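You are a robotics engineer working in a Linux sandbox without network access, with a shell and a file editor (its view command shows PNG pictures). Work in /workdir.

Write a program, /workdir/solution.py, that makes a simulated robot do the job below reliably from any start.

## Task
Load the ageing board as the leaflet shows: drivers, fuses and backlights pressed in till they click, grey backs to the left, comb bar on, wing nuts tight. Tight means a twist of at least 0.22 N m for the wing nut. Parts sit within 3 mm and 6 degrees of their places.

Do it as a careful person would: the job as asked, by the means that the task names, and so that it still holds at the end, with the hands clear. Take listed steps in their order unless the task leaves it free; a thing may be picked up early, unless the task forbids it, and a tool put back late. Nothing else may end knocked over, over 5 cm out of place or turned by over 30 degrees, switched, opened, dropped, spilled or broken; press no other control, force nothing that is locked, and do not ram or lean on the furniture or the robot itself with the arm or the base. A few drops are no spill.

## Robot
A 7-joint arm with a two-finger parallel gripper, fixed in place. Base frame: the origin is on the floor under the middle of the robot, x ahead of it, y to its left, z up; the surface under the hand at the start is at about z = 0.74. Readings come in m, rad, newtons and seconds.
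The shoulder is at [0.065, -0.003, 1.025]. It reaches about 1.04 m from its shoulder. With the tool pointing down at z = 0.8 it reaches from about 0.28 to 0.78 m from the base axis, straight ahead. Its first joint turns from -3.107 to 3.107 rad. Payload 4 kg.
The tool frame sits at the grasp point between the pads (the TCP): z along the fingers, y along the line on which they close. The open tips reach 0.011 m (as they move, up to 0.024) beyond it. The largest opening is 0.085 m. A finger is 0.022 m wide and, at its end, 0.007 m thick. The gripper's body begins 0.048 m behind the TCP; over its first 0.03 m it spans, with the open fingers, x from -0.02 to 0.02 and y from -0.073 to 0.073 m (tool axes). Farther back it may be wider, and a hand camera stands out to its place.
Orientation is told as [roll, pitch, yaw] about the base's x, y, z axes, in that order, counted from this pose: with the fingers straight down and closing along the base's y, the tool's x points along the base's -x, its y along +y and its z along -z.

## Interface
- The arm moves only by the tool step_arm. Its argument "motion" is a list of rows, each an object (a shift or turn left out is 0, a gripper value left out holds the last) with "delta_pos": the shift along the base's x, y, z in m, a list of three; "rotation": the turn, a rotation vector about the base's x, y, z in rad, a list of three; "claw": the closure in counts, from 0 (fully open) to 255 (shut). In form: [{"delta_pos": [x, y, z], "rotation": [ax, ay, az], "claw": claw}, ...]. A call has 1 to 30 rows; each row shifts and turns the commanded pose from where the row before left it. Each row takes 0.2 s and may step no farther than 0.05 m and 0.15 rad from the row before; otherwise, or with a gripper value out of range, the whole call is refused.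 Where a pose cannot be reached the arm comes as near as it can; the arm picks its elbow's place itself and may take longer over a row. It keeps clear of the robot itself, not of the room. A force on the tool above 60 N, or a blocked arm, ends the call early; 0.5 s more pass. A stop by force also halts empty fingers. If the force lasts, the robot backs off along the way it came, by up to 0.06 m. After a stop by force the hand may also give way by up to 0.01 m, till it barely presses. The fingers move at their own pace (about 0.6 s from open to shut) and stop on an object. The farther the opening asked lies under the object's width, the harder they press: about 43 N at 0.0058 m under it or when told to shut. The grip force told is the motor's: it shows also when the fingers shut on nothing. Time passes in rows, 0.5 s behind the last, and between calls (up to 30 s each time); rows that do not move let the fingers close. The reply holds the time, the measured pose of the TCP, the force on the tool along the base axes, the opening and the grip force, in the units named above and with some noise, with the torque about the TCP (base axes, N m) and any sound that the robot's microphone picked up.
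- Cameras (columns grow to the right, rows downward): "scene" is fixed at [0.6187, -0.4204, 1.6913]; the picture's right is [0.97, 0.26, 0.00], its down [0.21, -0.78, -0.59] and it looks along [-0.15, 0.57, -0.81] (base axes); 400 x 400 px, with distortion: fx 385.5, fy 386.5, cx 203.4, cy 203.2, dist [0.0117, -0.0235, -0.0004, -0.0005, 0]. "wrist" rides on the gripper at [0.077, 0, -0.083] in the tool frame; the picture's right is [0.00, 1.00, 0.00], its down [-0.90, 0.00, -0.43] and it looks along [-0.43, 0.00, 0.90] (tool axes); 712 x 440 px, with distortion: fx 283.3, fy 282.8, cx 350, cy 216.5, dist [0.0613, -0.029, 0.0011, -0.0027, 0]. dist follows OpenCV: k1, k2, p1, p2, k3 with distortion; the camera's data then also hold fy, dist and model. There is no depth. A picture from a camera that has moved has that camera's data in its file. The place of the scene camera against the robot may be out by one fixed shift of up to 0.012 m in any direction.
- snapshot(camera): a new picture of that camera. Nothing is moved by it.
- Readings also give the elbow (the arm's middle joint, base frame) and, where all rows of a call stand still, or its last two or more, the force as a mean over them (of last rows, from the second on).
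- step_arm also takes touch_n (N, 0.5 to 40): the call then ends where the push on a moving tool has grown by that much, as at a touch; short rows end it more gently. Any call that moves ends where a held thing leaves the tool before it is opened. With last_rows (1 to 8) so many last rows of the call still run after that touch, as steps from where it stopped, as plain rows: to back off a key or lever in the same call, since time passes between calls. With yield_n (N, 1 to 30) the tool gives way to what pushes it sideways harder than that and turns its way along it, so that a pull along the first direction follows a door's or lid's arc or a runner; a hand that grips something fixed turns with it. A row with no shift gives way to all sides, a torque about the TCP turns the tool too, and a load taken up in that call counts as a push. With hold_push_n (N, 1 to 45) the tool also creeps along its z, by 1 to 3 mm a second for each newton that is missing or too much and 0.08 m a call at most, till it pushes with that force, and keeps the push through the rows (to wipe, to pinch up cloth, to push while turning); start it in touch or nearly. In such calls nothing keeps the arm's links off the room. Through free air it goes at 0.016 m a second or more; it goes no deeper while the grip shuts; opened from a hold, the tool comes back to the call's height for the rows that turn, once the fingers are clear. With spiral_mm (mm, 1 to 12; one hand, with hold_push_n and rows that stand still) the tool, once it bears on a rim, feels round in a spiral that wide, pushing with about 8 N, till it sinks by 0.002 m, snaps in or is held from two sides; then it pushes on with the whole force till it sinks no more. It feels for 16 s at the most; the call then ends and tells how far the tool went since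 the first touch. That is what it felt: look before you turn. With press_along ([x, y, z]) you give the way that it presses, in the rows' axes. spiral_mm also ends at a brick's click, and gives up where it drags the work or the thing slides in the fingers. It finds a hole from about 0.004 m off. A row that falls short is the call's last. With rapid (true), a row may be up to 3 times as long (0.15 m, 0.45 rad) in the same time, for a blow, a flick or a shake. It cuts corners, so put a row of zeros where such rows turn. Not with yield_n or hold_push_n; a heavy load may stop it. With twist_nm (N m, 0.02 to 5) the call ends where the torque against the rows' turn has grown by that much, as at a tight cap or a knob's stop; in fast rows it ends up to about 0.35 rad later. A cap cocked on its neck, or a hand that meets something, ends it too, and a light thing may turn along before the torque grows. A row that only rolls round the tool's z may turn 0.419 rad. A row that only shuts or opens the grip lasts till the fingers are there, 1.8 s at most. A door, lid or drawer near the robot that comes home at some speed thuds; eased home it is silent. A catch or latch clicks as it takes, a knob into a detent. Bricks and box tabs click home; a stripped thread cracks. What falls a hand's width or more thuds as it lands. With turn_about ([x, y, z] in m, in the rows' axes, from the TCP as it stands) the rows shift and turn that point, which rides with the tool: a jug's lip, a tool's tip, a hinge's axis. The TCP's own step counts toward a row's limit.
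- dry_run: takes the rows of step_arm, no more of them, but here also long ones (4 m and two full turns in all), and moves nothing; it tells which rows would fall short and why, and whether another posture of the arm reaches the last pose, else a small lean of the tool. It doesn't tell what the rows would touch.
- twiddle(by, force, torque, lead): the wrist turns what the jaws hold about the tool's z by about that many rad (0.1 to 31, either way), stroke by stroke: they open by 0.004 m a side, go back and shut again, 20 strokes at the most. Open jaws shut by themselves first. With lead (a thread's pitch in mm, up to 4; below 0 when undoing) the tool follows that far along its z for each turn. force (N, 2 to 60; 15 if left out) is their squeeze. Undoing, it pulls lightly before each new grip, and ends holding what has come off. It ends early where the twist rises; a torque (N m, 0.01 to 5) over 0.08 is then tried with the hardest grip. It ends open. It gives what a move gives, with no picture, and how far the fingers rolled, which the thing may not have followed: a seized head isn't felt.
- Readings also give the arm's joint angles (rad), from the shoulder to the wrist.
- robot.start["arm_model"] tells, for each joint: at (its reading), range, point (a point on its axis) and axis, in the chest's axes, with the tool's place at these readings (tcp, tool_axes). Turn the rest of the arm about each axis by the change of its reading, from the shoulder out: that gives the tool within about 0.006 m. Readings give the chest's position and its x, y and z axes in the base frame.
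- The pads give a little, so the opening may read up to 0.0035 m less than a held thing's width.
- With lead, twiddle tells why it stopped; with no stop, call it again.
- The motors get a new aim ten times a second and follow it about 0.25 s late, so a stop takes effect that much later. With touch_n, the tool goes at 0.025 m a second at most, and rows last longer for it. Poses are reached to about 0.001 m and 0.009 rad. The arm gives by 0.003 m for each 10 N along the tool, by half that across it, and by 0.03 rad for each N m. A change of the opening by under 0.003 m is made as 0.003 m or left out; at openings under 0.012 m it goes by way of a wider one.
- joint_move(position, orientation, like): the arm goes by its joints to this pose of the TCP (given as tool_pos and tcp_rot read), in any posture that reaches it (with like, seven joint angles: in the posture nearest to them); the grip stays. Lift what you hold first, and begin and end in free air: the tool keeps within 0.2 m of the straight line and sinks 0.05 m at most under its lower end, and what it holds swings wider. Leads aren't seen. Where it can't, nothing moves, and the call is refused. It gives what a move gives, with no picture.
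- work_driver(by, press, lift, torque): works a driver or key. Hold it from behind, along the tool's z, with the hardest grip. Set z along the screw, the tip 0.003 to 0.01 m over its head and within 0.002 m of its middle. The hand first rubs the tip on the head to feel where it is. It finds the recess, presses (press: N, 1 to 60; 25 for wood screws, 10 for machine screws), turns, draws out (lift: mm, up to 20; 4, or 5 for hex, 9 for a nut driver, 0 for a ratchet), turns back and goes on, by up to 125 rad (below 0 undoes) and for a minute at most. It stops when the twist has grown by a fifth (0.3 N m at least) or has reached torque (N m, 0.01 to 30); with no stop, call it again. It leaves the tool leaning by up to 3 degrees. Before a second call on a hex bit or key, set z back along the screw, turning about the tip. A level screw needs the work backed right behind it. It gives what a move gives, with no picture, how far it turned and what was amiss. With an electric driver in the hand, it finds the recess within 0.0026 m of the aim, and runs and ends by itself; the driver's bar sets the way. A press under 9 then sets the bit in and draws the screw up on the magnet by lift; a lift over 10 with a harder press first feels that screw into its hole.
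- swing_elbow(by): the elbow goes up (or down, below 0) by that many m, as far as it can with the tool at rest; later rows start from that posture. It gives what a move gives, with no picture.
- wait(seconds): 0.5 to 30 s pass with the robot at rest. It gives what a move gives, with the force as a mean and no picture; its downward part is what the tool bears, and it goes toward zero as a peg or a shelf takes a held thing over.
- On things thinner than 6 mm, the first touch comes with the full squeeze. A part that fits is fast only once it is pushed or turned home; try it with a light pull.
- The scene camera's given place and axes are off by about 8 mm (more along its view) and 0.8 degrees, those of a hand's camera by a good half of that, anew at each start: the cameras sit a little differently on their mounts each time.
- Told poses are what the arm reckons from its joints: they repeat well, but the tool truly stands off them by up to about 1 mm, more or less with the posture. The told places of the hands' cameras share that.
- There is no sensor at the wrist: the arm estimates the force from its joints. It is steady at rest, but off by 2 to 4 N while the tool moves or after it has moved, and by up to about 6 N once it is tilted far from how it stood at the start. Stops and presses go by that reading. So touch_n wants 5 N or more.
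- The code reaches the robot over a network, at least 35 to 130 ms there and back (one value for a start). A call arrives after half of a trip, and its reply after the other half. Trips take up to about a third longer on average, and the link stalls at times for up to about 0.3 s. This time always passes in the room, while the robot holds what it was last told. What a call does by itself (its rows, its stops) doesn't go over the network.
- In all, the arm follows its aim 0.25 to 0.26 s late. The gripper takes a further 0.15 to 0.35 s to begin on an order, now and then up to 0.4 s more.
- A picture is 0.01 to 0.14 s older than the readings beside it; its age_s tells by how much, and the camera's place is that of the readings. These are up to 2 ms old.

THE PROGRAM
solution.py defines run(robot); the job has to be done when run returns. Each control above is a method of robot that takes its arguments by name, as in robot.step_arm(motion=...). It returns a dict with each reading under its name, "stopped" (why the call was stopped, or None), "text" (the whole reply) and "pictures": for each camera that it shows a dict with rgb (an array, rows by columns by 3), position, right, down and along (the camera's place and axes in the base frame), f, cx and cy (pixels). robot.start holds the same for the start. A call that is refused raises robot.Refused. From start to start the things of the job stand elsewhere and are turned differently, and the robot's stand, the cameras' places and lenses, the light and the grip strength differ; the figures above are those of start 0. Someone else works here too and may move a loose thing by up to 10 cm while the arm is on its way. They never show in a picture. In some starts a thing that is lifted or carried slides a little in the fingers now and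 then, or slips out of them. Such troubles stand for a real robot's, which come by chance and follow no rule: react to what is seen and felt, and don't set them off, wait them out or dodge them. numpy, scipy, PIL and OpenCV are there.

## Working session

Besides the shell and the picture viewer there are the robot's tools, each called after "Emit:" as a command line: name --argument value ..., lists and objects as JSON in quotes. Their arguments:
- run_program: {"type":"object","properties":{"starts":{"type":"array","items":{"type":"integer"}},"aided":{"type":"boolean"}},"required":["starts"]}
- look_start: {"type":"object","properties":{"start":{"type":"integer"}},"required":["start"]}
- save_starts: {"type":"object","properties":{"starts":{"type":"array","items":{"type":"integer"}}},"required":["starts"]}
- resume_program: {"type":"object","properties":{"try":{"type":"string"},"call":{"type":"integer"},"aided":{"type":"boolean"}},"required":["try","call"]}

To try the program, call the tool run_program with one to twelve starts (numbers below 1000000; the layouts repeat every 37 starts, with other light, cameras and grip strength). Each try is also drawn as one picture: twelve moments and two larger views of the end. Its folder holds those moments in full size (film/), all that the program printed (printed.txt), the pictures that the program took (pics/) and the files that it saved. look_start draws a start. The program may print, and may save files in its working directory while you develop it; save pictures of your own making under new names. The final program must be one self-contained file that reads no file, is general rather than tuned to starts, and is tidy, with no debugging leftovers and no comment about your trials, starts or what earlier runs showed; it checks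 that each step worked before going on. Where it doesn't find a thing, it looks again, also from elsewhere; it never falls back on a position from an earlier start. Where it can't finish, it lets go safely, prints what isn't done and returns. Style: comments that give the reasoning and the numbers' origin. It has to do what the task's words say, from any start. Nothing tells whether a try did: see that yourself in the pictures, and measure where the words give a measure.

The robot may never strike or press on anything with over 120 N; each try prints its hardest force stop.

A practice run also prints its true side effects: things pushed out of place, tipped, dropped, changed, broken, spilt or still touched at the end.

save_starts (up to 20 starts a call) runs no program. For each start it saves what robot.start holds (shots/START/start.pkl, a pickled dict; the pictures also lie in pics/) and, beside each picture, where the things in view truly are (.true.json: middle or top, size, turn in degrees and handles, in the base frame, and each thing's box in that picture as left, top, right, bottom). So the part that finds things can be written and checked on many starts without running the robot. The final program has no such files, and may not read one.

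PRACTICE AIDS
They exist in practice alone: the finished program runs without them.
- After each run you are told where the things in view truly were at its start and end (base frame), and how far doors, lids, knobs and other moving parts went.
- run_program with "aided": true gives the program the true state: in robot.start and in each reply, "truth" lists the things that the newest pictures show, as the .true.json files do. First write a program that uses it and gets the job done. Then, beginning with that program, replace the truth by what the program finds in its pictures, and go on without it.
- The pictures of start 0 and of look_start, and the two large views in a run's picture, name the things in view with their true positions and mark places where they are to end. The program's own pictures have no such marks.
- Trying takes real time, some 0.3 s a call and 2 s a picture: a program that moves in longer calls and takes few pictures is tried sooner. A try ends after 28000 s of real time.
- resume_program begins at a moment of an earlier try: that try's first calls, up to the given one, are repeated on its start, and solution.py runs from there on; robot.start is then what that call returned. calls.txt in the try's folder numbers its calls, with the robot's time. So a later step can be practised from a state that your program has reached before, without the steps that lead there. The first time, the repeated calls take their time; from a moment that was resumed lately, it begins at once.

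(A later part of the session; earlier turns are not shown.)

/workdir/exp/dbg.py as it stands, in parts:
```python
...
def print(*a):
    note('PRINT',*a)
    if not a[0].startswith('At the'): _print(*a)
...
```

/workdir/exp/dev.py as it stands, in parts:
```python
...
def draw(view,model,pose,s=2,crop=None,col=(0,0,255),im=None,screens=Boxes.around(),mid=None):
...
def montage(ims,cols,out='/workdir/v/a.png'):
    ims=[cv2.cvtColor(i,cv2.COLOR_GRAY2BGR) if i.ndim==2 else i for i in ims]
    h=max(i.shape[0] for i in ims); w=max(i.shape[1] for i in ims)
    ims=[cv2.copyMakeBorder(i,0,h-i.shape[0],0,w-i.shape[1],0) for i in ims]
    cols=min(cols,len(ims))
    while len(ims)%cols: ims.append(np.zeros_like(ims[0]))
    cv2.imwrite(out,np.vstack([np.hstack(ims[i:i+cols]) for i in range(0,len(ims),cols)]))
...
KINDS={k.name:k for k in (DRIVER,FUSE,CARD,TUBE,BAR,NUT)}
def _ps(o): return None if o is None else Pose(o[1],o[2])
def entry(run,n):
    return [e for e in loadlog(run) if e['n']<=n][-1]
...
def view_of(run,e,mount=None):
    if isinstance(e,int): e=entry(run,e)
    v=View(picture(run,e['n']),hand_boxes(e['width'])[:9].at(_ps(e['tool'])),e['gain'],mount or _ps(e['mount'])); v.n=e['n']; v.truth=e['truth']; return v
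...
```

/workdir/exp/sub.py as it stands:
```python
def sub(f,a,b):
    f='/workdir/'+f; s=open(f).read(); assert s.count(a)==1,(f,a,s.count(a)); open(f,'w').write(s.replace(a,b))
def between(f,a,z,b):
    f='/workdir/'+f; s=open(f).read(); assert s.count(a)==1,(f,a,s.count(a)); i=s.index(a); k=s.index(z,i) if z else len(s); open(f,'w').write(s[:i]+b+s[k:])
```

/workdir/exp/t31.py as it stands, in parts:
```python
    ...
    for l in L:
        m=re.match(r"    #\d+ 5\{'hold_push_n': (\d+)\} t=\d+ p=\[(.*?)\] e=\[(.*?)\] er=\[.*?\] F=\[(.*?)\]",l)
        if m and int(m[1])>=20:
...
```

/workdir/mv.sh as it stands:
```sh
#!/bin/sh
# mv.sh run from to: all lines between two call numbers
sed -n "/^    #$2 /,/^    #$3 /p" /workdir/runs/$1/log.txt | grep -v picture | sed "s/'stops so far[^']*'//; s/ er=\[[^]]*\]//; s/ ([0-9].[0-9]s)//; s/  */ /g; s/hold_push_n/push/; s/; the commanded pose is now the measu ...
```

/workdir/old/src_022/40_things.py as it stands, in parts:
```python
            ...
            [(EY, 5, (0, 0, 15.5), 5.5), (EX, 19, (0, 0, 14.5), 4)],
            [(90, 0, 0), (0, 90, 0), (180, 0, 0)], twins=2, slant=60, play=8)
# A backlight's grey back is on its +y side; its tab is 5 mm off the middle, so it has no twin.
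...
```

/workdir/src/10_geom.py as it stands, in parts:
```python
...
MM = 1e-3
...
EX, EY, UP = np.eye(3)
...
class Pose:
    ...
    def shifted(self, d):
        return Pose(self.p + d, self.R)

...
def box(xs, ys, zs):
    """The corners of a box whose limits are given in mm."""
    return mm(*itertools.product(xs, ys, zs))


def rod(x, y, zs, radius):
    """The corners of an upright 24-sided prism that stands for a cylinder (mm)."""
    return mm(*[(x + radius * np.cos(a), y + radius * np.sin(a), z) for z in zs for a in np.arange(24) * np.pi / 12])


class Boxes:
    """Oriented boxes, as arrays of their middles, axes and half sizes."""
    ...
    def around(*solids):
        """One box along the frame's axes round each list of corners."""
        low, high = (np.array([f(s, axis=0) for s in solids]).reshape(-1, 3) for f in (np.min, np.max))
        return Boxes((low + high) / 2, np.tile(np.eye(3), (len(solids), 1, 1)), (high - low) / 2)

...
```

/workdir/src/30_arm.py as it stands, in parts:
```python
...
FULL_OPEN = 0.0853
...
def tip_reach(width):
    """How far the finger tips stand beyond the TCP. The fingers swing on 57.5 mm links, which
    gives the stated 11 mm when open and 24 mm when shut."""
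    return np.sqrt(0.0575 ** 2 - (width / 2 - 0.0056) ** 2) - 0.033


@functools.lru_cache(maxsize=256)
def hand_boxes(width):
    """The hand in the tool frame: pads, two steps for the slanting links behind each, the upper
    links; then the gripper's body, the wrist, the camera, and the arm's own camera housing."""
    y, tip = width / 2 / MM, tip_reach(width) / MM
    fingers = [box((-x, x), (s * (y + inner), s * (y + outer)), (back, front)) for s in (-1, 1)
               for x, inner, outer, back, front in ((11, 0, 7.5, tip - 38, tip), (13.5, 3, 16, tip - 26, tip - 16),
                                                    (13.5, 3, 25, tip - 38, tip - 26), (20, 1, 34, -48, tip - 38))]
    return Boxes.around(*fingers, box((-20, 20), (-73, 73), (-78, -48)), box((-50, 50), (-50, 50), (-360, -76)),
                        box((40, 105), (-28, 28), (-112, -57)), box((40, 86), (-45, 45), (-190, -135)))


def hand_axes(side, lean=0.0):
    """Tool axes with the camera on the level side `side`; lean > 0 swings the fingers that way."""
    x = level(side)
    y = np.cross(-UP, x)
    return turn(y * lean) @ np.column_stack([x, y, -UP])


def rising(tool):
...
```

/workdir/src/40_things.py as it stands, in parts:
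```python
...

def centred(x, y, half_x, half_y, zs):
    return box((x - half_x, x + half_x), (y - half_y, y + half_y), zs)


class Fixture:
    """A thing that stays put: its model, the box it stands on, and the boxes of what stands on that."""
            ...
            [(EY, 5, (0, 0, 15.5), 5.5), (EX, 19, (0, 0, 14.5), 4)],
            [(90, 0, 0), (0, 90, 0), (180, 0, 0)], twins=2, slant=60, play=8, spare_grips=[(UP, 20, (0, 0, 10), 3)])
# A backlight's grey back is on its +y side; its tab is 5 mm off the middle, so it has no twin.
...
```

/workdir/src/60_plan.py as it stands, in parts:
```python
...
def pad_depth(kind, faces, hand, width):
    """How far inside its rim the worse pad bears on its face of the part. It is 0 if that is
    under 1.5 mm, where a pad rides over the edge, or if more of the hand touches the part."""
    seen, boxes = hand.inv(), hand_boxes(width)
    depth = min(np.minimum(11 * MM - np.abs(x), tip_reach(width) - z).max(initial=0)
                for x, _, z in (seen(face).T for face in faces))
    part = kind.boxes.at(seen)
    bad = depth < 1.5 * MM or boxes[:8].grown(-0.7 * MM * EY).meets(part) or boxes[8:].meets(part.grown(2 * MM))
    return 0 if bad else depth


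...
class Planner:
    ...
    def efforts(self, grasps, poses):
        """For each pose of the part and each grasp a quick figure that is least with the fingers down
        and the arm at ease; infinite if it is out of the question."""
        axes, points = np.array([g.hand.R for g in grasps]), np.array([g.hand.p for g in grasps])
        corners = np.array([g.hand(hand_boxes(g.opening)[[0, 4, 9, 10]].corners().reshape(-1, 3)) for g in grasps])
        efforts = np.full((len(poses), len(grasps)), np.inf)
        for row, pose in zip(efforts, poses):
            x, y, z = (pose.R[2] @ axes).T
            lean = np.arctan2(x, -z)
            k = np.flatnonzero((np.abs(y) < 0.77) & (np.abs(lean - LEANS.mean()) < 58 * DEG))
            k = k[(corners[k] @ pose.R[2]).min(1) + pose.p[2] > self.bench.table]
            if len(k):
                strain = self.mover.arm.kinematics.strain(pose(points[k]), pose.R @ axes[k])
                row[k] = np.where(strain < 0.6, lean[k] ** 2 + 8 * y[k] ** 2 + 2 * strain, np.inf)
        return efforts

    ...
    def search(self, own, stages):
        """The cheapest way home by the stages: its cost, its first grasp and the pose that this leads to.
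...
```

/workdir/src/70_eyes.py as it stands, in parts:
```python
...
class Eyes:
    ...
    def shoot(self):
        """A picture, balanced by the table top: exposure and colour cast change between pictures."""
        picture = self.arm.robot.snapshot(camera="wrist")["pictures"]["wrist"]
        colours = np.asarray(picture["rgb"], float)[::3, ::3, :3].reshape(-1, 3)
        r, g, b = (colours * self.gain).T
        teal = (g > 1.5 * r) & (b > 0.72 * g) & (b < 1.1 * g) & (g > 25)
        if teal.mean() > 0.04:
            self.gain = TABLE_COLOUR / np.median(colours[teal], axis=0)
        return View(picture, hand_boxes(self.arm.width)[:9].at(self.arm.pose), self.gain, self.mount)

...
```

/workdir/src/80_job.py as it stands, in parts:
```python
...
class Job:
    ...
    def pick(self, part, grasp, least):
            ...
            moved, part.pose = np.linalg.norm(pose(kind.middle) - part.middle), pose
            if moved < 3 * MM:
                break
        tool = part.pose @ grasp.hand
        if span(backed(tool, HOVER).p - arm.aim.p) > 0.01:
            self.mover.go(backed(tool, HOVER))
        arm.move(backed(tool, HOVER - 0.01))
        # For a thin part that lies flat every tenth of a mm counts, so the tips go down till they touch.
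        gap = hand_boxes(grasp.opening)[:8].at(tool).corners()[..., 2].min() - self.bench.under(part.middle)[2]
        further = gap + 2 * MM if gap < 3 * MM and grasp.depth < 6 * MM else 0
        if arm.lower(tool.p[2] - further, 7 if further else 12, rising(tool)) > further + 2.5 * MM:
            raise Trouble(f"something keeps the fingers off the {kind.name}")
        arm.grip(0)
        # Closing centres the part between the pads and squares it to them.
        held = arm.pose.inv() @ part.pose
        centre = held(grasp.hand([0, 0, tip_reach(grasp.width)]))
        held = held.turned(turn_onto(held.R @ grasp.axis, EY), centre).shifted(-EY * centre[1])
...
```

```bash
cd /workdir && cp -r src old/src_029 && cat > /tmp/e.py <<'E'
exec(open('/workdir/exp/sub.py').read())
between('src/30_arm.py','@functools.lru_cache(maxsize=256)\ndef hand_boxes','def hand_axes','''@functools.lru_cache(maxsize=256)
def hand_boxes(width):
    """The hand in the tool frame, as measured by lowering it onto a stud: for each finger the pad, two
    steps of its backing and its link; then the knuckles, the gripper's body, the wrist, the hand camera
    and the arm's own camera housing."""
    y, tip, body = width / 2 / MM, tip_reach(width) / MM, 63 + 10 * (width / FULL_OPEN) ** 2
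    fingers = [box((-x, x), (s * (y + inner), s * (y + outer)), (tip - back, tip - front)) for s in (-1, 1)
               for x, inner, outer, front, back in ((11, 0, 7.5, 0, 39), (11, 3, 11.5, 6, 13), (13.5, 3, 15.5, 13, 39),
                                                    (16, 1, 33, 39, 59))]
    return Boxes.around(*fingers, centred(0, 0, 16, min(y + 42, body), (-50, tip - 59)),
                        centred(0, 0, 20, body, (-78, -48)), centred(0, 0, 50, 50, (-360, -76)),
                        box((40, 105), (-28, 28), (-112, -57)), box((40, 86), (-45, 45), (-190, -135)))


# Of the hand's boxes: the fingers, all behind them, what the hand camera sees, and what may be lowest.
FINGERS, BEHIND, IN_VIEW, LOWEST = slice(8), slice(8, None), slice(10), [0, 4, 10, 11]


''')
sub('src/40_things.py','''def centred(x, y, half_x, half_y, zs):
    return box((x - half_x, x + half_x), (y - half_y, y + half_y), zs)


''','')
sub('src/10_geom.py','def rod(','''def centred(x, y, half_x, half_y, zs):
    return box((x - half_x, x + half_x), (y - half_y, y + half_y), zs)


def rod(''')
sub('src/60_plan.py','boxes[:8].grown','boxes[FINGERS].grown'); sub('src/60_plan.py','boxes[8:]','boxes[BEHIND]'); sub('src/60_plan.py','[[0, 4, 9, 10]]','[LOWEST]')
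sub('src/70_eyes.py','width)[:9]','width)[IN_VIEW]'); sub('src/80_job.py','opening)[:8]','opening)[FINGERS]')
sub('src/40_things.py',', play=8, spare_grips=[(UP, 20, (0, 0, 10), 3)])',', play=8)')
E
python /tmp/e.py; sed -i 's/\[:9\]/[IN_VIEW]/g' exp/*.py; grep -n "\[\[0,4" exp/*.py | cut -c1-100; cat exp/np.py exp/t26.py exp/cases.py
```

```text
exp/t32.py:9:    im=topview(j,p,0.12 if p.kind is not BAR else 0.2,1000 if p.kind is not BAR else 60
exp/t33.py:10:    im=topview(j,p,0.1 if p.kind is not BAR else 0.2,1500 if p.kind is not BAR else 75
exec(open('/workdir/exp/dev.py').read())
import re,collections
def parse_pose(s):
    a,b=re.findall(r'\[(.*?)\]',s)[:2]
    return Pose(np.array(a.split(),float)*MM,Rotation.from_euler('ZYX',np.array(b.split(),float),degrees=True).as_matrix())
def noplans(run):
    n=None; slot=None; out=[]
    for l in open(f'/workdir/runs/{run}/log.txt'):
        m=re.match(r'    #(\d+) picture',l)
        if m: n=int(m[1])
        if l.startswith('== '): slot=l[3:].strip()
        if l.startswith('  plan NONE'):
            P=parse_pose(l)
            if not out or out[-1][2]!=slot or np.linalg.norm(out[-1][3].p-P.p)>5*MM: out.append((run,n,slot,P))
    return out
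def scene(run,n,name,P):
    j=state(run,n); b=j.bench
    slot=[s for s in leaflet_steps(b.zone_colours) if s.name==name][0]
    ps=[p for p in b.parts if (p.kind,p.colour,p.fitted)==(slot.kind,slot.colour,False)]
    p=min(ps,key=lambda p:0.01 if p.pose is None else np.linalg.norm(p.pose.p-P.p))
    b.enter(p,P)
    return j,p,slot
def topview(j,p,half=0.15,s=1400,extra=None):
    b=j.bench; c=p.middle; im=np.full((int(2*half*s),)*2+(3,),255,'u1')
    def px(q): return np.rint(np.column_stack([(c[1]-q[:,1]+half)*s,(c[0]-q[:,0]+half)*s])).astype(np.int32)
    def dr(B,col,fill=False):
        for k in np.argsort(B.p[:,2]+B.extent()[:,2]):
            q=B.corners()[k]; h=cv2.convexHull(px(q))
            if fill:
                g=int(np.clip(230-(q[:,2].max()-b.table)*2000,40,230)); cv2.fillConvexPoly(im,h,(g,g,g))
            cv2.polylines(im,[h],True,col,1)
    dr(b.tops()+b.known(but=p),(0,0,0),True); dr(p.kind.boxes.at(p.pose),(0,0,255))
    for q in px(b.specks): cv2.circle(im,tuple(map(int,q)),1,(255,0,0),-1)
    if extra is not None: dr(extra,(0,160,0))
    return im
def why(P,g,pose):
    tool=pose@g.hand; hand=hand_boxes(g.opening)+hand_boxes(g.width); K=P.mover.arm.kinematics
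    hit=[k%12 for k in range(24) if hand[[k]].at(tool).meets(P.obstacles)]
    if hit: return 'hit:'+'+'.join(sorted({('pad','l1','l2','l3')[h%4] if h<8 else ('body','wrist','cam','cam2')[h-8] for h in hit}))
    if K.strain(tool.p,tool.R)>=0.6: return 'strain'
    if K.forearm(tool).meets(P.obstacles): return 'forearm'
    return 'ok' if P.works(g,pose) else 'rise'
CASES=[c for r in (sys.argv[1:] if __name__=='__main__' and sys.argv[1:] and 'start' in sys.argv[1] else ['025_start%d'%s for s in (0,3,6,7)]) for c in noplans(r)]
if __name__=='__main__':
    ims=[]
    for k,c in enumerate(CASES):
        j,p,slot=scene(*c); b=j.bench; P=Planner(j.mover,p,b.board@slot.pose)
        G=list(grasps_of(p.kind,p.pose,b.under(p.middle)[2],p.kind.grips+p.kind.spare_grips,SHIFTS))
        print(k,c[:3],pp(c[3]),'r=%.2f'%span(p.middle),len(G),collections.Counter(why(P,g,p.pose) for g in G[::3]).most_common(4))
        im=topview(j,p,0.12 if p.kind is not BAR else 0.2,1400 if p.kind is not BAR else 840); cv2.putText(im,str(k),(5,20),0,0.7,(0,0,255),2); ims.append(im)
    montage(ims,4)
_scene=scene
def scene(*c):
    j,p,slot=_scene(*c)
    if p.kind is TUBE: p.pose=p.pose.turned(turn_onto(p.pose.x,level(np.cross(UP,p.pose.z))),p.pose.p)
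    return j,p,slot
# plans for every kind and rest on a free spot
exec(open('/workdir/exp/dev.py').read())
HOME=[0]
def show(r,p):
    if not r: return None
    g,end=r; ish=np.linalg.norm(end.p-HOME[0].p)<1e-6; a=p.pose@g.hand; b=end@g.hand
    return 'w=%.0f/%.0f d=%.1f yaw %.0f lean %.0f roll %.0f -> %s yaw %.0f lean %.0f tilt %.0f'%(g.width*1e3,g.opening*1e3,g.depth*1e3,wrap(stance(a)[0]-bearing(a.p))/DEG,stance(a)[1]/DEG,np.arcsin(a.y[2])/DEG,'HOME' if ish else 'stage',wrap(stance(b)[0]-bearing(b.p))/DEG,stance(b)[1]/DEG,end.tilt/DEG)
def setup(run,k):
    """the bench with slots 0..k-1 filled"""
    n=[int(l.split('#')[1].split()[0]) for l in open(f'/workdir/runs/{run}/log.txt').read().split('== white driver')[1].split('\n') if 'picture' in l][0]
    j=state(run,n); b=j.bench; slots=leaflet_steps(b.zone_colours)
    for s in slots[:k+1]:
        p=[p for p in b.parts if (p.kind,p.colour,p.fitted)==(s.kind,s.colour,False)][0]
        if s is not slots[k]: p.pose=b.board@s.pose; p.fitted=True
    return j,p,slots[k]
def chain(j,p,slot):
    out=[]; b=j.bench; HOME[0]=b.board@slot.pose
    for _ in range(5):
        t=time.time(); r=Planner(j.mover,p,b.board@slot.pose).plan(0); out.append('%s (%.0fs)'%(show(r,p),time.time()-t))
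        if not r or 'HOME' in out[-1]: break
        R=r[1].R
        if p.kind is NUT and r[1].tilt<0.5: R=turn(UP*bearing(r[1].x))
        p.pose=r[1] if p.kind is FUSE and r[1].tilt<0.1 else p.kind.resting(R,b.under(r[1](p.kind.middle)))
    return out
if __name__=='__main__':
  rng=np.random.default_rng(int(sys.argv[2]))
  run=sys.argv[1]
  for k,rests in ((1,DRIVER.rests),(4,FUSE.rests),(10,CARD.rests),(15,TUBE.rests[1:]),(18,NUT.rests+[turn(EX*95*DEG)@turn(UP*20*DEG)])):
    for i,R in enumerate(rests):
        j,p,slot=setup(run,k); b=j.bench
        if p.pose is None: p.pose=Pose([.5,0,.74])
        spot=b.free_spots(p,b.board.p)[0]; p.pose=p.kind.resting(turn(UP*rng.uniform(0,6.28))@R,spot)
        print(p.kind.name,i,' | '.join(chain(j,p,slot)))
import re
def cases(runs,what):
    out=[]
    for run in runs:
        col=None
        for l in open(f'/workdir/runs/{run}/log.txt'):
            if l.startswith('=='): col='purple' if 'fuse' in l else 'blue' if 'comb' in l else next((c for c in COLOURS if c in l),'white'); kind=next(k for k in KINDS.values() if k.name in l); done=False
            if l.startswith('  seat') and 'True' in l: done=True
            m=re.match(r'  %s #(\d+)'%what,l)
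            if m and not done: out.append((run,int(m[1]),kind,col))
    return out
def tdiff(v,kind,pose):
    W={'driver':'driver','fuse':'fuse','backlight':'backlight','spacer tube':'tube','comb bar':'comb','wing nut':'nut'}
    ts=[t for t in (v.truth or []) if W[kind.name] in t['name']]
    if not ts: return None,None
    t=min(ts,key=lambda t:np.linalg.norm(np.array(t['centre'])-pose(kind.middle)))
    d=(np.array(t['centre'])-pose(kind.middle))*1e3
    return (d,t) if np.linalg.norm(d)<25 else (None,None)
def crop(v,p,r=45,s=4):
    c=(v.pixels(np.asarray(p))).astype(int); im=cv2.copyMakeBorder(bgr(v),r,r,r,r,0); c=np.clip(c,0,[711,439])
    return cv2.resize(im[c[1]:c[1]+2*r,c[0]:c[0]+2*r],None,fx=s,fy=s,interpolation=cv2.INTER_CUBIC)
def runs_of(*nums): return sorted(d.split('/')[-1] for n in nums for d in glob.glob('/workdir/runs/%03d_start*'%n))
```

```bash
cd /workdir && python sm.py 029 | cut -c1-420
```

```text
## 029_start12 t 4389 unwinds 0 forcestops 1 
  right wing nut #86: (w38 d6.0 25>-37s) x0.76 (w38 d5.0 -0>-0H) !is not where it was#109 x x x0.42 x0.44 x0.55 x0.34 x0.39 x0.43 x0.40 x0.43 x x0.33 x0.47 x0.42 x x0.44 FAILED 
  right wing nut #422: x x0.89 (w37 d2.7 -30>45s) !is not in the fingers as i#449 x0.86 NOPLAN SHOVE x x0.84 NOPLAN SHOVE x x0.74 (w16 d6.0 0>-0H) DROPj 
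  right wing nut #544: x0.88 NOPLAN SHOVE x0.81 NOPLAN SHOVE x0.81 (w37 d2.5 -40>23s) !is not in the fingers as i#584 x x0.83 NOPLAN SHOVE x0.88 (w37 d3.6 -0>63s) !is not in the fingers as i#622 x0.78 (w38 d5.0 0>-0H) DROPj 
  right wing nut #647: x0.92 NOPLAN SHOVE x0.85 NOPLAN SHOVE x0.80 (w38 d5.2 5>36s) x0.87 (w37 d3.7 -0>63s) !is not in the fingers as i#728 x x0.82 NOPLAN SHOVE x0.87 (w37 d3.5 -5>-5s) !is not in the fingers as i#784 x x0.85 (w38 d6.3 5>-27s) x0.89 ...DROPj
  right wing nut #867: x x0.83 (w37 d3.2 -5>59s) !is not in the fingers as i#885 x x0.83 (w38 d6.1 5>-27s) x0.85 (w38 d4.5 55>-39s) x0.74 (w38 d5.0 -0>-0H) DROPj 
  right wing nut #964: x x0.42 x0.50 x x0.45 x0.82 NOPLAN SHOVE x0.80 (w38 d5.0 10>42s) x0.84 (w37 d2.5 40>-36s) slip#1109 x x0.90 (w38 d6.3 -0>-31s) x0.83 (w38 d3.2 -35>58s) x0.75 (w38 d5.0 0>-0H) DROPj 
  right wing nut #1208: x x0.47 x0.87 (w38 d1.6 0r-17>-0s) !is not in the fingers as i#1241 x0.83 (w38 d6.1 5>-27s) x0.86 (w37 d2.3 40>-36s) !is not in the fingers as i#1280 x0.73 (w38 d5.0 -0>-0H) DROPj 
  fuse green zone #1323: x0.78 (w19 d3.7 0>7s) !something keeps the finger#1332 x0.72 (w19 d4.4 -0>0s) !something keeps the finger#1343 x0.77 (w19 d3.2 -10>-10s) !something keeps the finger#1355 x0.76 (w19 d4.4 0>-0s) x0.80 (w19 d3.1 55>-35s) (w5 d10.0 -0>0H) DROPj 
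  fuse green zone #1567: x0.76 NOPLAN SHOVE x0.78 (w20 d2.3 -0>-0s) !is not in the fingers as i#1614 x0.76 (w20 d2.3 -0>0s) !is not in the fingers as i#1634 x0.80 (w20 d2.3 -0>0s) !is not in the fingers as i#1655 x0.76 NOPLAN SHOVE x0.78 (w20 d2.1 5>5s) !is not in the fingers as i#1698 x0.73 (w20 d2.3 0>0s) slip#1722 x0.82 ...FAILED
  white card 2 #1828: x0.90 (w38 d2.1 -10r-9>-9s) !is not in the fingers as i#1850 x0.82 (w38 d1.5 55>-35s) (w3 d10.9 -0>-0H) DROPj 
  white card 2 #1977: x0.92 NOPLAN SHOVE x0.91 (w38 d2.1 5>5s) x0.91 (w38 d2.0 5>5s) x0.84 (w38 d1.5 55>-35s) (w3 d10.9 -0>-0H) !is not where it was#2066 x0.90 (w38 d3.7 -15>10s) x0.86 (w38 d1.5 50>-40s) (w3 d10.9 -0>-0H) DROPj 
## 029_start15 t 4875 unwinds 0 forcestops 1 
  right wing nut #86: (w38 d3.8 -5>57s) x0.72 (w38 d10.7 -0>-0H) !is not where it was#109 x x0.74 (w38 d10.7 0>-0H) DROPj 
  right wing nut #230: x0.87 NOPLAN SHOVE x0.81 (w37 d3.6 0>0s) !is not in the fingers as i#260 x0.82 (w37 d3.7 0>0s) !is not in the fingers as i#281 x0.83 (w38 d1.6 -27r-21>22s) x0.76 (w38 d10.7 0>-0H) DROPj 
  right wing nut #336: x0.83 (w38 d5.8 5>-26s) slip#360 x0.82 (w38 d5.6 -5>27s) x0.86 (w38 d4.1 -40>54s) x0.78 (w38 d9.1 -0>-0H) DROPj 
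  right wing nut #440: x0.82 (w37 d3.5 -0>-0s) x0.85 (w37 d3.7 -0>-0s) x0.88 (w37 d3.8 -0>-0s) x0.85 (w37 d4.0 -0>-0s) x0.83 (w37 d3.8 0>0s) x0.84 (w37 d3.8 0>0s) x0.85 (w37 d4.0 -0>-0s) x0.83 (w37 d3.6 -0>-0s) x0.86 (w37 d3.7 -0>-0s) x0.87 (w37 d3.6 -0>-0s) x0.85 (w37 d3.3 -0>-0s) ...DROPj
  right wing nut #738: x0.83 (w38 d5.5 -5>27s) x0.86 (w38 d4.5 -40>53s) x0.80 (w38 d10.7 0>-0H) slip#804 x x0.74 (w38 d2.6 -10>-8s) x0.88 (w38 d4.3 -40>53s) x0.79 (w38 d10.7 -0>-0H) DROPj 
  right wing nut #885: x x0.36 x0.36 x x0.42 x x0.42 x0.40 x0.57 x0.45 x0.49 x0.50 x x x0.51 x FAILED 
  right wing nut #1159: NOPLAN SHOVE x0.80 NOPLAN SHOVE x0.81 NOPLAN SHOVE x0.85 NOPLAN noshove x0.84 NOPLAN noshove x0.82 NOPLAN noshove x0.84 NOPLAN noshove x0.84 NOPLAN ...FAILED
  fuse green zone #1311: x0.85 (w20 d2.3 0>-0s) !is not in the fingers as i#1321 x0.81 (w19 d4.1 5>5s) x0.78 (w19 d3.0 50>-40s) (w5 d8.5 -10>-10H) DROPj 
  fuse green zone #1390: x0.81 (w19 d2.9 45>-45s) (w5 d9.2 -5>-5H) !is not where it was#1419 x0.81 (w19 d3.7 10>10s) x0.76 (w19 d3.0 50>-40s) slip#1463 x0.72 (w19 d3.7 10>10s) x0.74 (w19 d3.0 50>-40s) (w5 d9.2 -5>-5H) DROPj 
  fuse green zone #1533: x0.83 (w19 d4.3 0>5s) !there is no clear way for #1545 x0.75 (w19 d4.0 5>5s) x0.78 (w19 d3.0 50>-40s) (w5 d8.5 -10>-10H) DROPj 
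  fuse green zone #1619: x0.78 (w19 d4.0 -5>-5s) x0.78 (w19 d3.0 45>-45s) (w5 d9.2 -5>-5H) !is not where it was#1672 x0.82 (w19 d4.4 0>0s) x0.75 (w19 d3.0 50>-40s) (w5 d8.6 -10>-10H) DROPj 
  white card 2 #1960: x0.94 NOPLAN SHOVE x0.87 NOPLAN SHOVE x0.94 NOPLAN SHOVE x0.95 NOPLAN SHOVE x0.94 NOPLAN SHOVE x0.92 NOPLAN SHOVE x0.94 NOPLAN SHOVE x0.94 ...DROPj
  white card 2 #2224: x x0.95 (w3 d11.0 -15>-15s) slip#2245 x0.89 (w38 d6.2 60>-30H) DROPj 
  white card 2 #2278: x0.85 (w38 d4.0 15>11s) !faces the other way#2295 x0.91 (w38 d3.6 20>16s) x0.84 (w38 d1.5 55>-35s) (w3 d10.9 -0>-0H) !is not where it was#2354 x0.93 (w38 d7.5 -10>-10s) x0.88 (w38 d2.4 -0>-0s) x0.88 (w38 d1.5 50>-40s) (w3 d10.9 -5>-5H) DROPj 
  green driver #2495: x0.90 (w24 d8.2 -15>-15s) !something keeps the finger#2505 x0.89 (w24 d7.2 -5>-5s) !something keeps the finger#2517 x0.92 (w24 d7.2 -5>-5s) !something keeps the finger#2530 x0.91 (w24 d8.2 -15>-15s) !something keeps the finger#2542 x0.88 (w24 d8.2 -15>-15s) !something keeps the finger#2554 x0.92 (w24 d7.2 -5>-5s) SHOVE x0.91 (w30 d5.7 10>10s) x0.91 (w24 d9.6 65>-25H) ...DROPj
## 029_start4 t 5411 unwinds 0 forcestops 0 
  right wing nut #178: x x0.75 NOPLAN SHOVE x x0.84 NOPLAN SHOVE x x0.85 NOPLAN SHOVE x0.85 (w38 d5.3 10>-21s) x0.86 (w37 d2.4 -40>23s) slip#267 x0.71 (w38 d10.7 0>-0H) DROPj 
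  right wing nut #292: x x0.78 NOPLAN SHOVE x0.34 x0.42 x x x0.82 NOPLAN SHOVE x0.80 (w37 d2.5 -5>-5s) !is not in the fingers as i#396 x0.83 NOPLAN SHOVE x0.88 NOPLAN SHOVE x0.79 NOPLAN ...FAILED
  right wing nut #748: (w38 d6.1 -35>27s) !is not where it was#750 x x0.83 NOPLAN SHOVE x0.83 NOPLAN SHOVE x0.84 NOPLAN SHOVE x0.84 NOPLAN SHOVE x0.84 NOPLAN SHOVE x0.85 NOPLAN SHOVE x0.79 ...FAILED
  fuse green zone #1298: x0.72 (w5 d5.3 -20>-20s) x0.78 NOPLAN SHOVE x0.81 (w5 d5.2 -25>-25s) x0.81 (w5 d9.0 65>-25H) slip#1380 x0.82 (w5 d9.0 65>-25H) DROPj 
  fuse green zone #1469: x0.83 NOPLAN SHOVE x0.71 (w19 d1.9 0>0s) slip#1505 x0.84 (w19 d4.0 -5>-5s) x0.75 (w19 d3.0 55>-35s) (w5 d8.5 -10>-10H) DROPj 
  fuse green zone #1570: x0.77 NOPLAN noshove x0.81 NOPLAN noshove x0.83 NOPLAN noshove x0.82 NOPLAN noshove x0.83 NOPLAN noshove x0.80 NOPLAN noshove x0.81 NOPLAN noshove x0.85 ...FAILED
  white card 2 #1676: x0.90 NOPLAN SHOVE x0.81 NOPLAN SHOVE x0.92 NOPLAN SHOVE x0.80 NOPLAN SHOVE x0.87 NOPLAN SHOVE x0.84 NOPLAN SHOVE x0.93 NOPLAN SHOVE x0.86 ...FAILED
  white card 2 #2228: x0.87 NOPLAN SHOVE x0.86 NOPLAN SHOVE x0.86 NOPLAN SHOVE x0.87 NOPLAN SHOVE x0.89 NOPLAN SHOVE x0.89 NOPLAN SHOVE x0.88 NOPLAN SHOVE x0.87 ...FAILED
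  right spacer tube #2461: x0.83 x0.76 x x0.43 x x0.34 x0.45 x0.41 x0.51 x x x x0.45 x0.57 x0.43 x FAILED 
```

```bash
cd /workdir && ./mv.sh 029_start15 1408 1424 190; echo; ./mv.sh 029_start15 2343 2362 190 | cut -c1-170
```

```text
 #1408 12 t=2558 p=[543.7 193.9 823.7] e=[-0.3 0.5 0.4] F=[ 0.18 0.45 -2.78] w=19.2 
 #1409 12 t=2561 p=[536.8 170.1 819.5] e=[ 0.3 0.1 -0.1] F=[-1.21 1.67 -1.25] w=19.2 
 #1410 11 t=2564 p=[652.4 86.3 815.6] e=[-0. -0.6 0.5] F=[ 0.3 1.35 -3.42] w=19.2 
 #1411 swing q=[-0.34 0.83 -0.27 1.87 -1.63 0.43 -0.63]
 #in
 in_hand #1412 foot d(tool)=[-3.2 0.2 5. ] rot [-0.1 0.4 -0. ] share 0.70/0.92 TRUTH purple fu d=[-4.5 -4.5 1.7] tilt 3/0 yaw -45.0
 #1413 4 t=2569 p=[648.2 82.7 808.1] e=[-0.1 0.2 -0.1] F=[ 0.62 1.63 -2.75] w=19.2 
 #1414 10{'touch_n': 7} t=2572 p=[648.2 82.7 775.2] e=[-0.1 0.1 6. ] F=[-1.6 2. -2.1] w=19.2 ['touch']
 sink True d=[-0.1 0.2 -1. ]
 #1415 2 t=2573 p=[648.3 82.8 775.2] e=[0. 0.2 0. ] F=[-1.49 1.94 -2.14] w=29.2 
 #1416 6 t=2575 p=[648.5 82.8 809.9] e=[ 0.2 0.2 -0.3] F=[-1.08 0.77 -1.03] w=29.2 
 plan fuse w=5/15 d=9.2 yaw -54 lean -5 roll 0 -> HOME yaw -73 lean -5 at [509. 271. 764.] tilt 0
 #1417 11 t=2578 p=[594.8 122.5 814.3] e=[-0.3 -0.1 0.4] F=[-1.2 0.62 -0.63] w=15.2 
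 #1418 10 t=2580 p=[668. 103.2 817.2] e=[-0.3 0.2 0.1] F=[-1.18 2.33 -0.93] w=15.2 
 refit #1419 fuse share 0.56 moved [-1.3 -1.3 0. ] rot [ 0.4 -0.4 -0.1] TRUTH purple fu d=[-12.1 -15.6 -10.8] tilt 87/1 yaw -67.0
 !! Job.pick: Trouble('the fuse is not where it was')
PRINT At the fuse of the green zone: the fuse is not where it was.
 #1420 6 t=2582 p=[668.2 103.4 853.1] e=[-0.1 0.4 1. ] F=[ 0.12 1.43 -1.09] w=15.2 
 recovered likely [668.4 102.9 746.8] [135.1 -0. -0. ]
 examine for purple fuse at [668. 103. 757.]
 #1421 12 t=2585 p=[549.3 166.4 827.5] e=[-0.5 0.5 0.8] F=[-0.45 0.07 -1.92] w=85.1 
 #1423 8 t=2587 p=[650.3 100.2 827.1] e=[-0.2 0.1 0.4] F=[-1.29 2.09 -0.32] w=85.1 

 #2343 10 t=4312 p=[290.1 409.4 875.3] e=[0.4 0.1 0.2] F=[-1.84 -0.02 1.73] w=38.1 
 #2344 swing q=[ 0.64 0.63 -0.05 1.79 -0.73 0.93 -0.96]
 #2345 4 t=4314 p=[289.8 409.3 864.8] e=[ 0.1 -0. -0.3] F=[-0.52 0.61 1.37] w=38.1 
 #in
 in_hand #2346 foot d(tool)=[-8.8 -0. 7.9] rot [ 0.1 -1.4 -0.1] share 0.78/0.92 TRUTH white plu d=[ 8.4 -7.6 1.4] tilt 0/1 yaw -45.0
 #2347 4 t=4316 p=[296.6 402.3 859.6] e=[-0.1 -0.2 0.3] F=[-0.59 0.54 0.67] w=38.1 
 #2348 10{'touch_n': 7} t=4319 p=[296.9 402.8 825.6] e=[0.2 0.3 5.3] F=[ 0.1 1.6 -1. ] w=38.1 ['touch']
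 sink True d=[ 0.2 0.3 -1.7]
 #2349 2 t=4320 p=[296.9 402.8 825.5] e=[ 0.2 0.3 -0.1] F=[ 0.16 1.71 -0.89] w=48.1 
 #2350 6 t=4322 p=[296.6 402.5 860.6] e=[-0.1 0. 0. ] F=[-0.91 -0.14 2.24] w=48.1 
 plan backlight w=3/14 d=10.9 yaw -12 lean -0 roll 0 -> HOME yaw 7 lean -0 at [480. 379. 763.] tilt 0
 #2351 4 t=4324 p=[296.2 402.5 870.9] e=[-0.5 0. 0.3] F=[-0.35 -0.71 1.33] w=48.1 
 #2352 10 t=4326 p=[266.7 362.1 866. ] e=[ 0.1 0.5 -0.5] F=[ 0.2 1.35 -0.01] w=14.1 
 #2353 10 t=4329 p=[278.5 428.1 871.8] e=[-0. 0.5 -0.5] F=[-2.75 -0.94 0.55] w=14.1 
 refit #2354 backlight share 0.27 moved [ 3. -2.9 -0. ] rot [2. 2. 0.7] TRUTH white plu d=[-16. 17.8 -23.4] tilt 114/3 yaw 135.0
 !! Job.pick: Trouble('the backlight is not where it was')
PRINT At the white backlight 2: the backlight is not where it was.
 #2355 6 t=4330 p=[278.8 428.2 907.2] e=[ 0.3 0.5 -0. ] F=[-1.14 -0.59 0.05] w=14.1 
 recovered likely [275. 424. 744.] [45. 0. -0.]
 examine for white backlight at [275. 424. 786.]
 #2356 8 t=4333 p=[159.6 388.2 866.6] e=[-0.1 0.2 -0.5] F=[-1.05 -0.3 1.85] w=85.1 
 #2358 8 t=4335 p=[274.1 421.9 867.4] e=[ 0.3 -0.2 0.3] F=[-1. 1.11 1. ] w=85.1 
 #2360 8 t=4337 p=[289.1 304.5 866.9] e=[-0. 0.4 -0.2] F=[-1.96 -1.84 0.74] w=85.1 
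 match #2357 white backlight g=1 n=0 score 0.20 [278.2 425.1 745.8] [41. -5. -0.2] TRUTH white plu d=[-13.3 16.2 -25.1] tilt 114/5 yaw 135.0
 match #2357 white backlight g=20 n=119 score 0.46 [226.7 474.7 756.2] [-136.7 -4.8 -94.9] TRUTH white plu d=[ 6.5 -4.7 10.4] tilt 114/95 yaw 135.0
 match #2357 white wing nut g=54 n=11 score 0.11 [278.6 415.8 754.6] [ 22.9 1.2 104.7] 
 match #2357 white backlight g=140 n=0 score 0.93 [288.7 411.3 779.8] [ 45.1 0. -114.5] TRUTH white plu d=[0.7 0.4 0.8] tilt 114/114 yaw 135.0
 ENTER white backlight [288.7 411.3 779.8] [ 45.1 0. -114.5]
 plan backlight w=38/48 d=7.5 yaw -106 lean -10 roll 0 -> stage yaw 32 lean -10 at [330. 357. 780.] tilt 114
 #2362 11 t=4348 p=[268.1 351.3 833.6] e=[0.2 0.2 0.2] F=[ 0.77 -0.87 0.27] w=48.1 
```

```bash
cd /workdir && cat > exp/t38.py <<'E'
# t38.py run:n ... : in_hand pictures, with the pose before (green) and after (red)
exec(open('/workdir/exp/dev.py').read())
ims=[]
for a in sys.argv[1:]:
    run,n=a.split(':'); run=run.replace('s','_start'); e=entry(run,int(n)); v=view_of(run,e); kind=KINDS[e['held'][0]]
    P=_ps(e['tool'])@_ps(e['held'][1])
    l=[l for l in open(f'/workdir/runs/{run}/log.txt') if l.startswith('  in_hand #%s '%n)][0]
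    d=np.array(re.search(r'=\[(.*?)\]',l)[1].split(),float)*MM; Q=P.shifted(_ps(e['tool']).R@d)
    s=4 if kind.radius<0.03 else 2
    im=draw(v,kind.model,P,s=s,col=(0,255,0)); ims.append(draw(v,kind.model,Q,s=s,im=im,crop=200,mid=kind.middle))
montage(ims,3)
E
python exp/t38.py 029s15:1412 029s15:2346; grep -h "in_hand" runs/029*/log.txt runs/02[678]*/log.txt | grep TRUTH | python -c "
import sys,re,numpy as np
for l in sys.stdin:
    d=np.array(re.search(r'tool\)=\[(.*?)\]',l)[1].split(),float); t=np.array(re.search(r' d=\[(.*?)\]',l)[1].split(),float)
    if 2.2<np.linalg.norm(t)<30 : print(re.sub(' +',' ',l.strip())[8:150])
" | head -50
```

```text
#1378 foot d(tool)=[-1.1 0.2 2.6] rot [-0. 0.2 0. ] share 0.76/0.84 TRUTH purple fu d=[-2.3 0. 2.9] tilt 87/90 yaw 80.0 (0.0s)
#1548 foot d(tool)=[-2. 0.2 2.5] rot [-0. -0.6 -0. ] share 0.78/0.92 TRUTH purple fu d=[-1.8 -2. 1.9] tilt 3/1 yaw 135.0 (0.0s)
#2058 foot d(tool)=[-8. -0.7 7.7] rot [ 0.5 -2.2 -0.3] share 0.79/0.93 TRUTH white plu d=[ 6.9 -6.9 0.9] tilt 1/2 yaw -45.0 (0.1s)
#1370 foot d(tool)=[-1.8 0.2 2.6] rot [-0.1 -0.1 0. ] share 0.74/0.86 TRUTH purple fu d=[-2.6 -3. 1.1] tilt 3/0 yaw 135.0 (0.0s)
#1412 foot d(tool)=[-3.2 0.2 5. ] rot [-0.1 0.4 -0. ] share 0.70/0.92 TRUTH purple fu d=[-4.5 -4.5 1.7] tilt 3/0 yaw -45.0 (0.0s)
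#1515 foot d(tool)=[-1.7 0.1 2.8] rot [ 0. -0. -0.] share 0.63/0.80 TRUTH purple fu d=[-2.5 -2.4 1.4] tilt 2/0 yaw -45.0 (0.0s)
#1599 foot d(tool)=[-2.1 -0. 2.5] rot [ 0. -0.2 -0. ] share 0.66/0.85 TRUTH purple fu d=[-2.1 -2.8 0.9] tilt 3/0 yaw -45.0 (0.0s)
#1665 foot d(tool)=[-3.3 0. 4.8] rot [ 0. 0.3 -0. ] share 0.70/0.92 TRUTH purple fu d=[-3.9 -4.1 1.3] tilt 2/0 yaw -45.0 (0.0s)
#1718 foot d(tool)=[-1.9 0.2 2.7] rot [-0. -0.1 -0. ] share 0.58/0.81 TRUTH purple fu d=[-2.1 -2.4 1.2] tilt 3/0 yaw 135.0 (0.0s)
#2346 foot d(tool)=[-8.8 -0. 7.9] rot [ 0.1 -1.4 -0.1] share 0.78/0.92 TRUTH white plu d=[ 8.4 -7.6 1.4] tilt 0/1 yaw -45.0 (0.1s)
#2631 foot d(tool)=[-0.9 0.2 2.2] rot [ 0. -0.6 -0. ] share 0.68/0.79 TRUTH green dri d=[ 1.6 -0.3 2.9] tilt 90/89 yaw -120.0 (0.0s)
#1449 foot d(tool)=[-2. -0.1 2.5] rot [ 0. -0.6 0. ] share 0.64/0.89 TRUTH purple fu d=[-1.7 -3.1 2.1] tilt 3/1 yaw -45.0 (0.1s)
#1550 foot d(tool)=[-3.5 -0.1 4.4] rot [0. 0.1 0. ] share 0.63/0.95 TRUTH purple fu d=[-3.6 -3.9 2.1] tilt 3/0 yaw -45.0 (0.1s)
#2739 foot d(tool)=[-2.5 0.1 2.3] rot [ 0. -0.3 -0. ] share 0.77/0.89 TRUTH green dri d=[0.5 1.1 2.7] tilt 90/90 yaw 168.0 (0.0s)
#2875 foot d(tool)=[ 0.8 -0. 2.8] rot [-0.1 -0.2 0. ] share 0.44/0.94 TRUTH green dri d=[ 0.3 -1.4 2. ] tilt 91/90 yaw -12.0 (0.0s)
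#216 foot d(tool)=[-1.2 -0.1 1.4] rot [-0. -0.9 0. ] share 0.81/0.89 TRUTH green dri d=[-0.4 0.3 2.9] tilt 89/91 yaw -104.0 (0.0s)
#335 foot d(tool)=[-1.4 -0.3 1.9] rot [0.2 0. 0. ] share 0.75/0.82 TRUTH silver sp d=[0.9 0.1 2.8] tilt 0/0 yaw -105.0 (0.0s)
```

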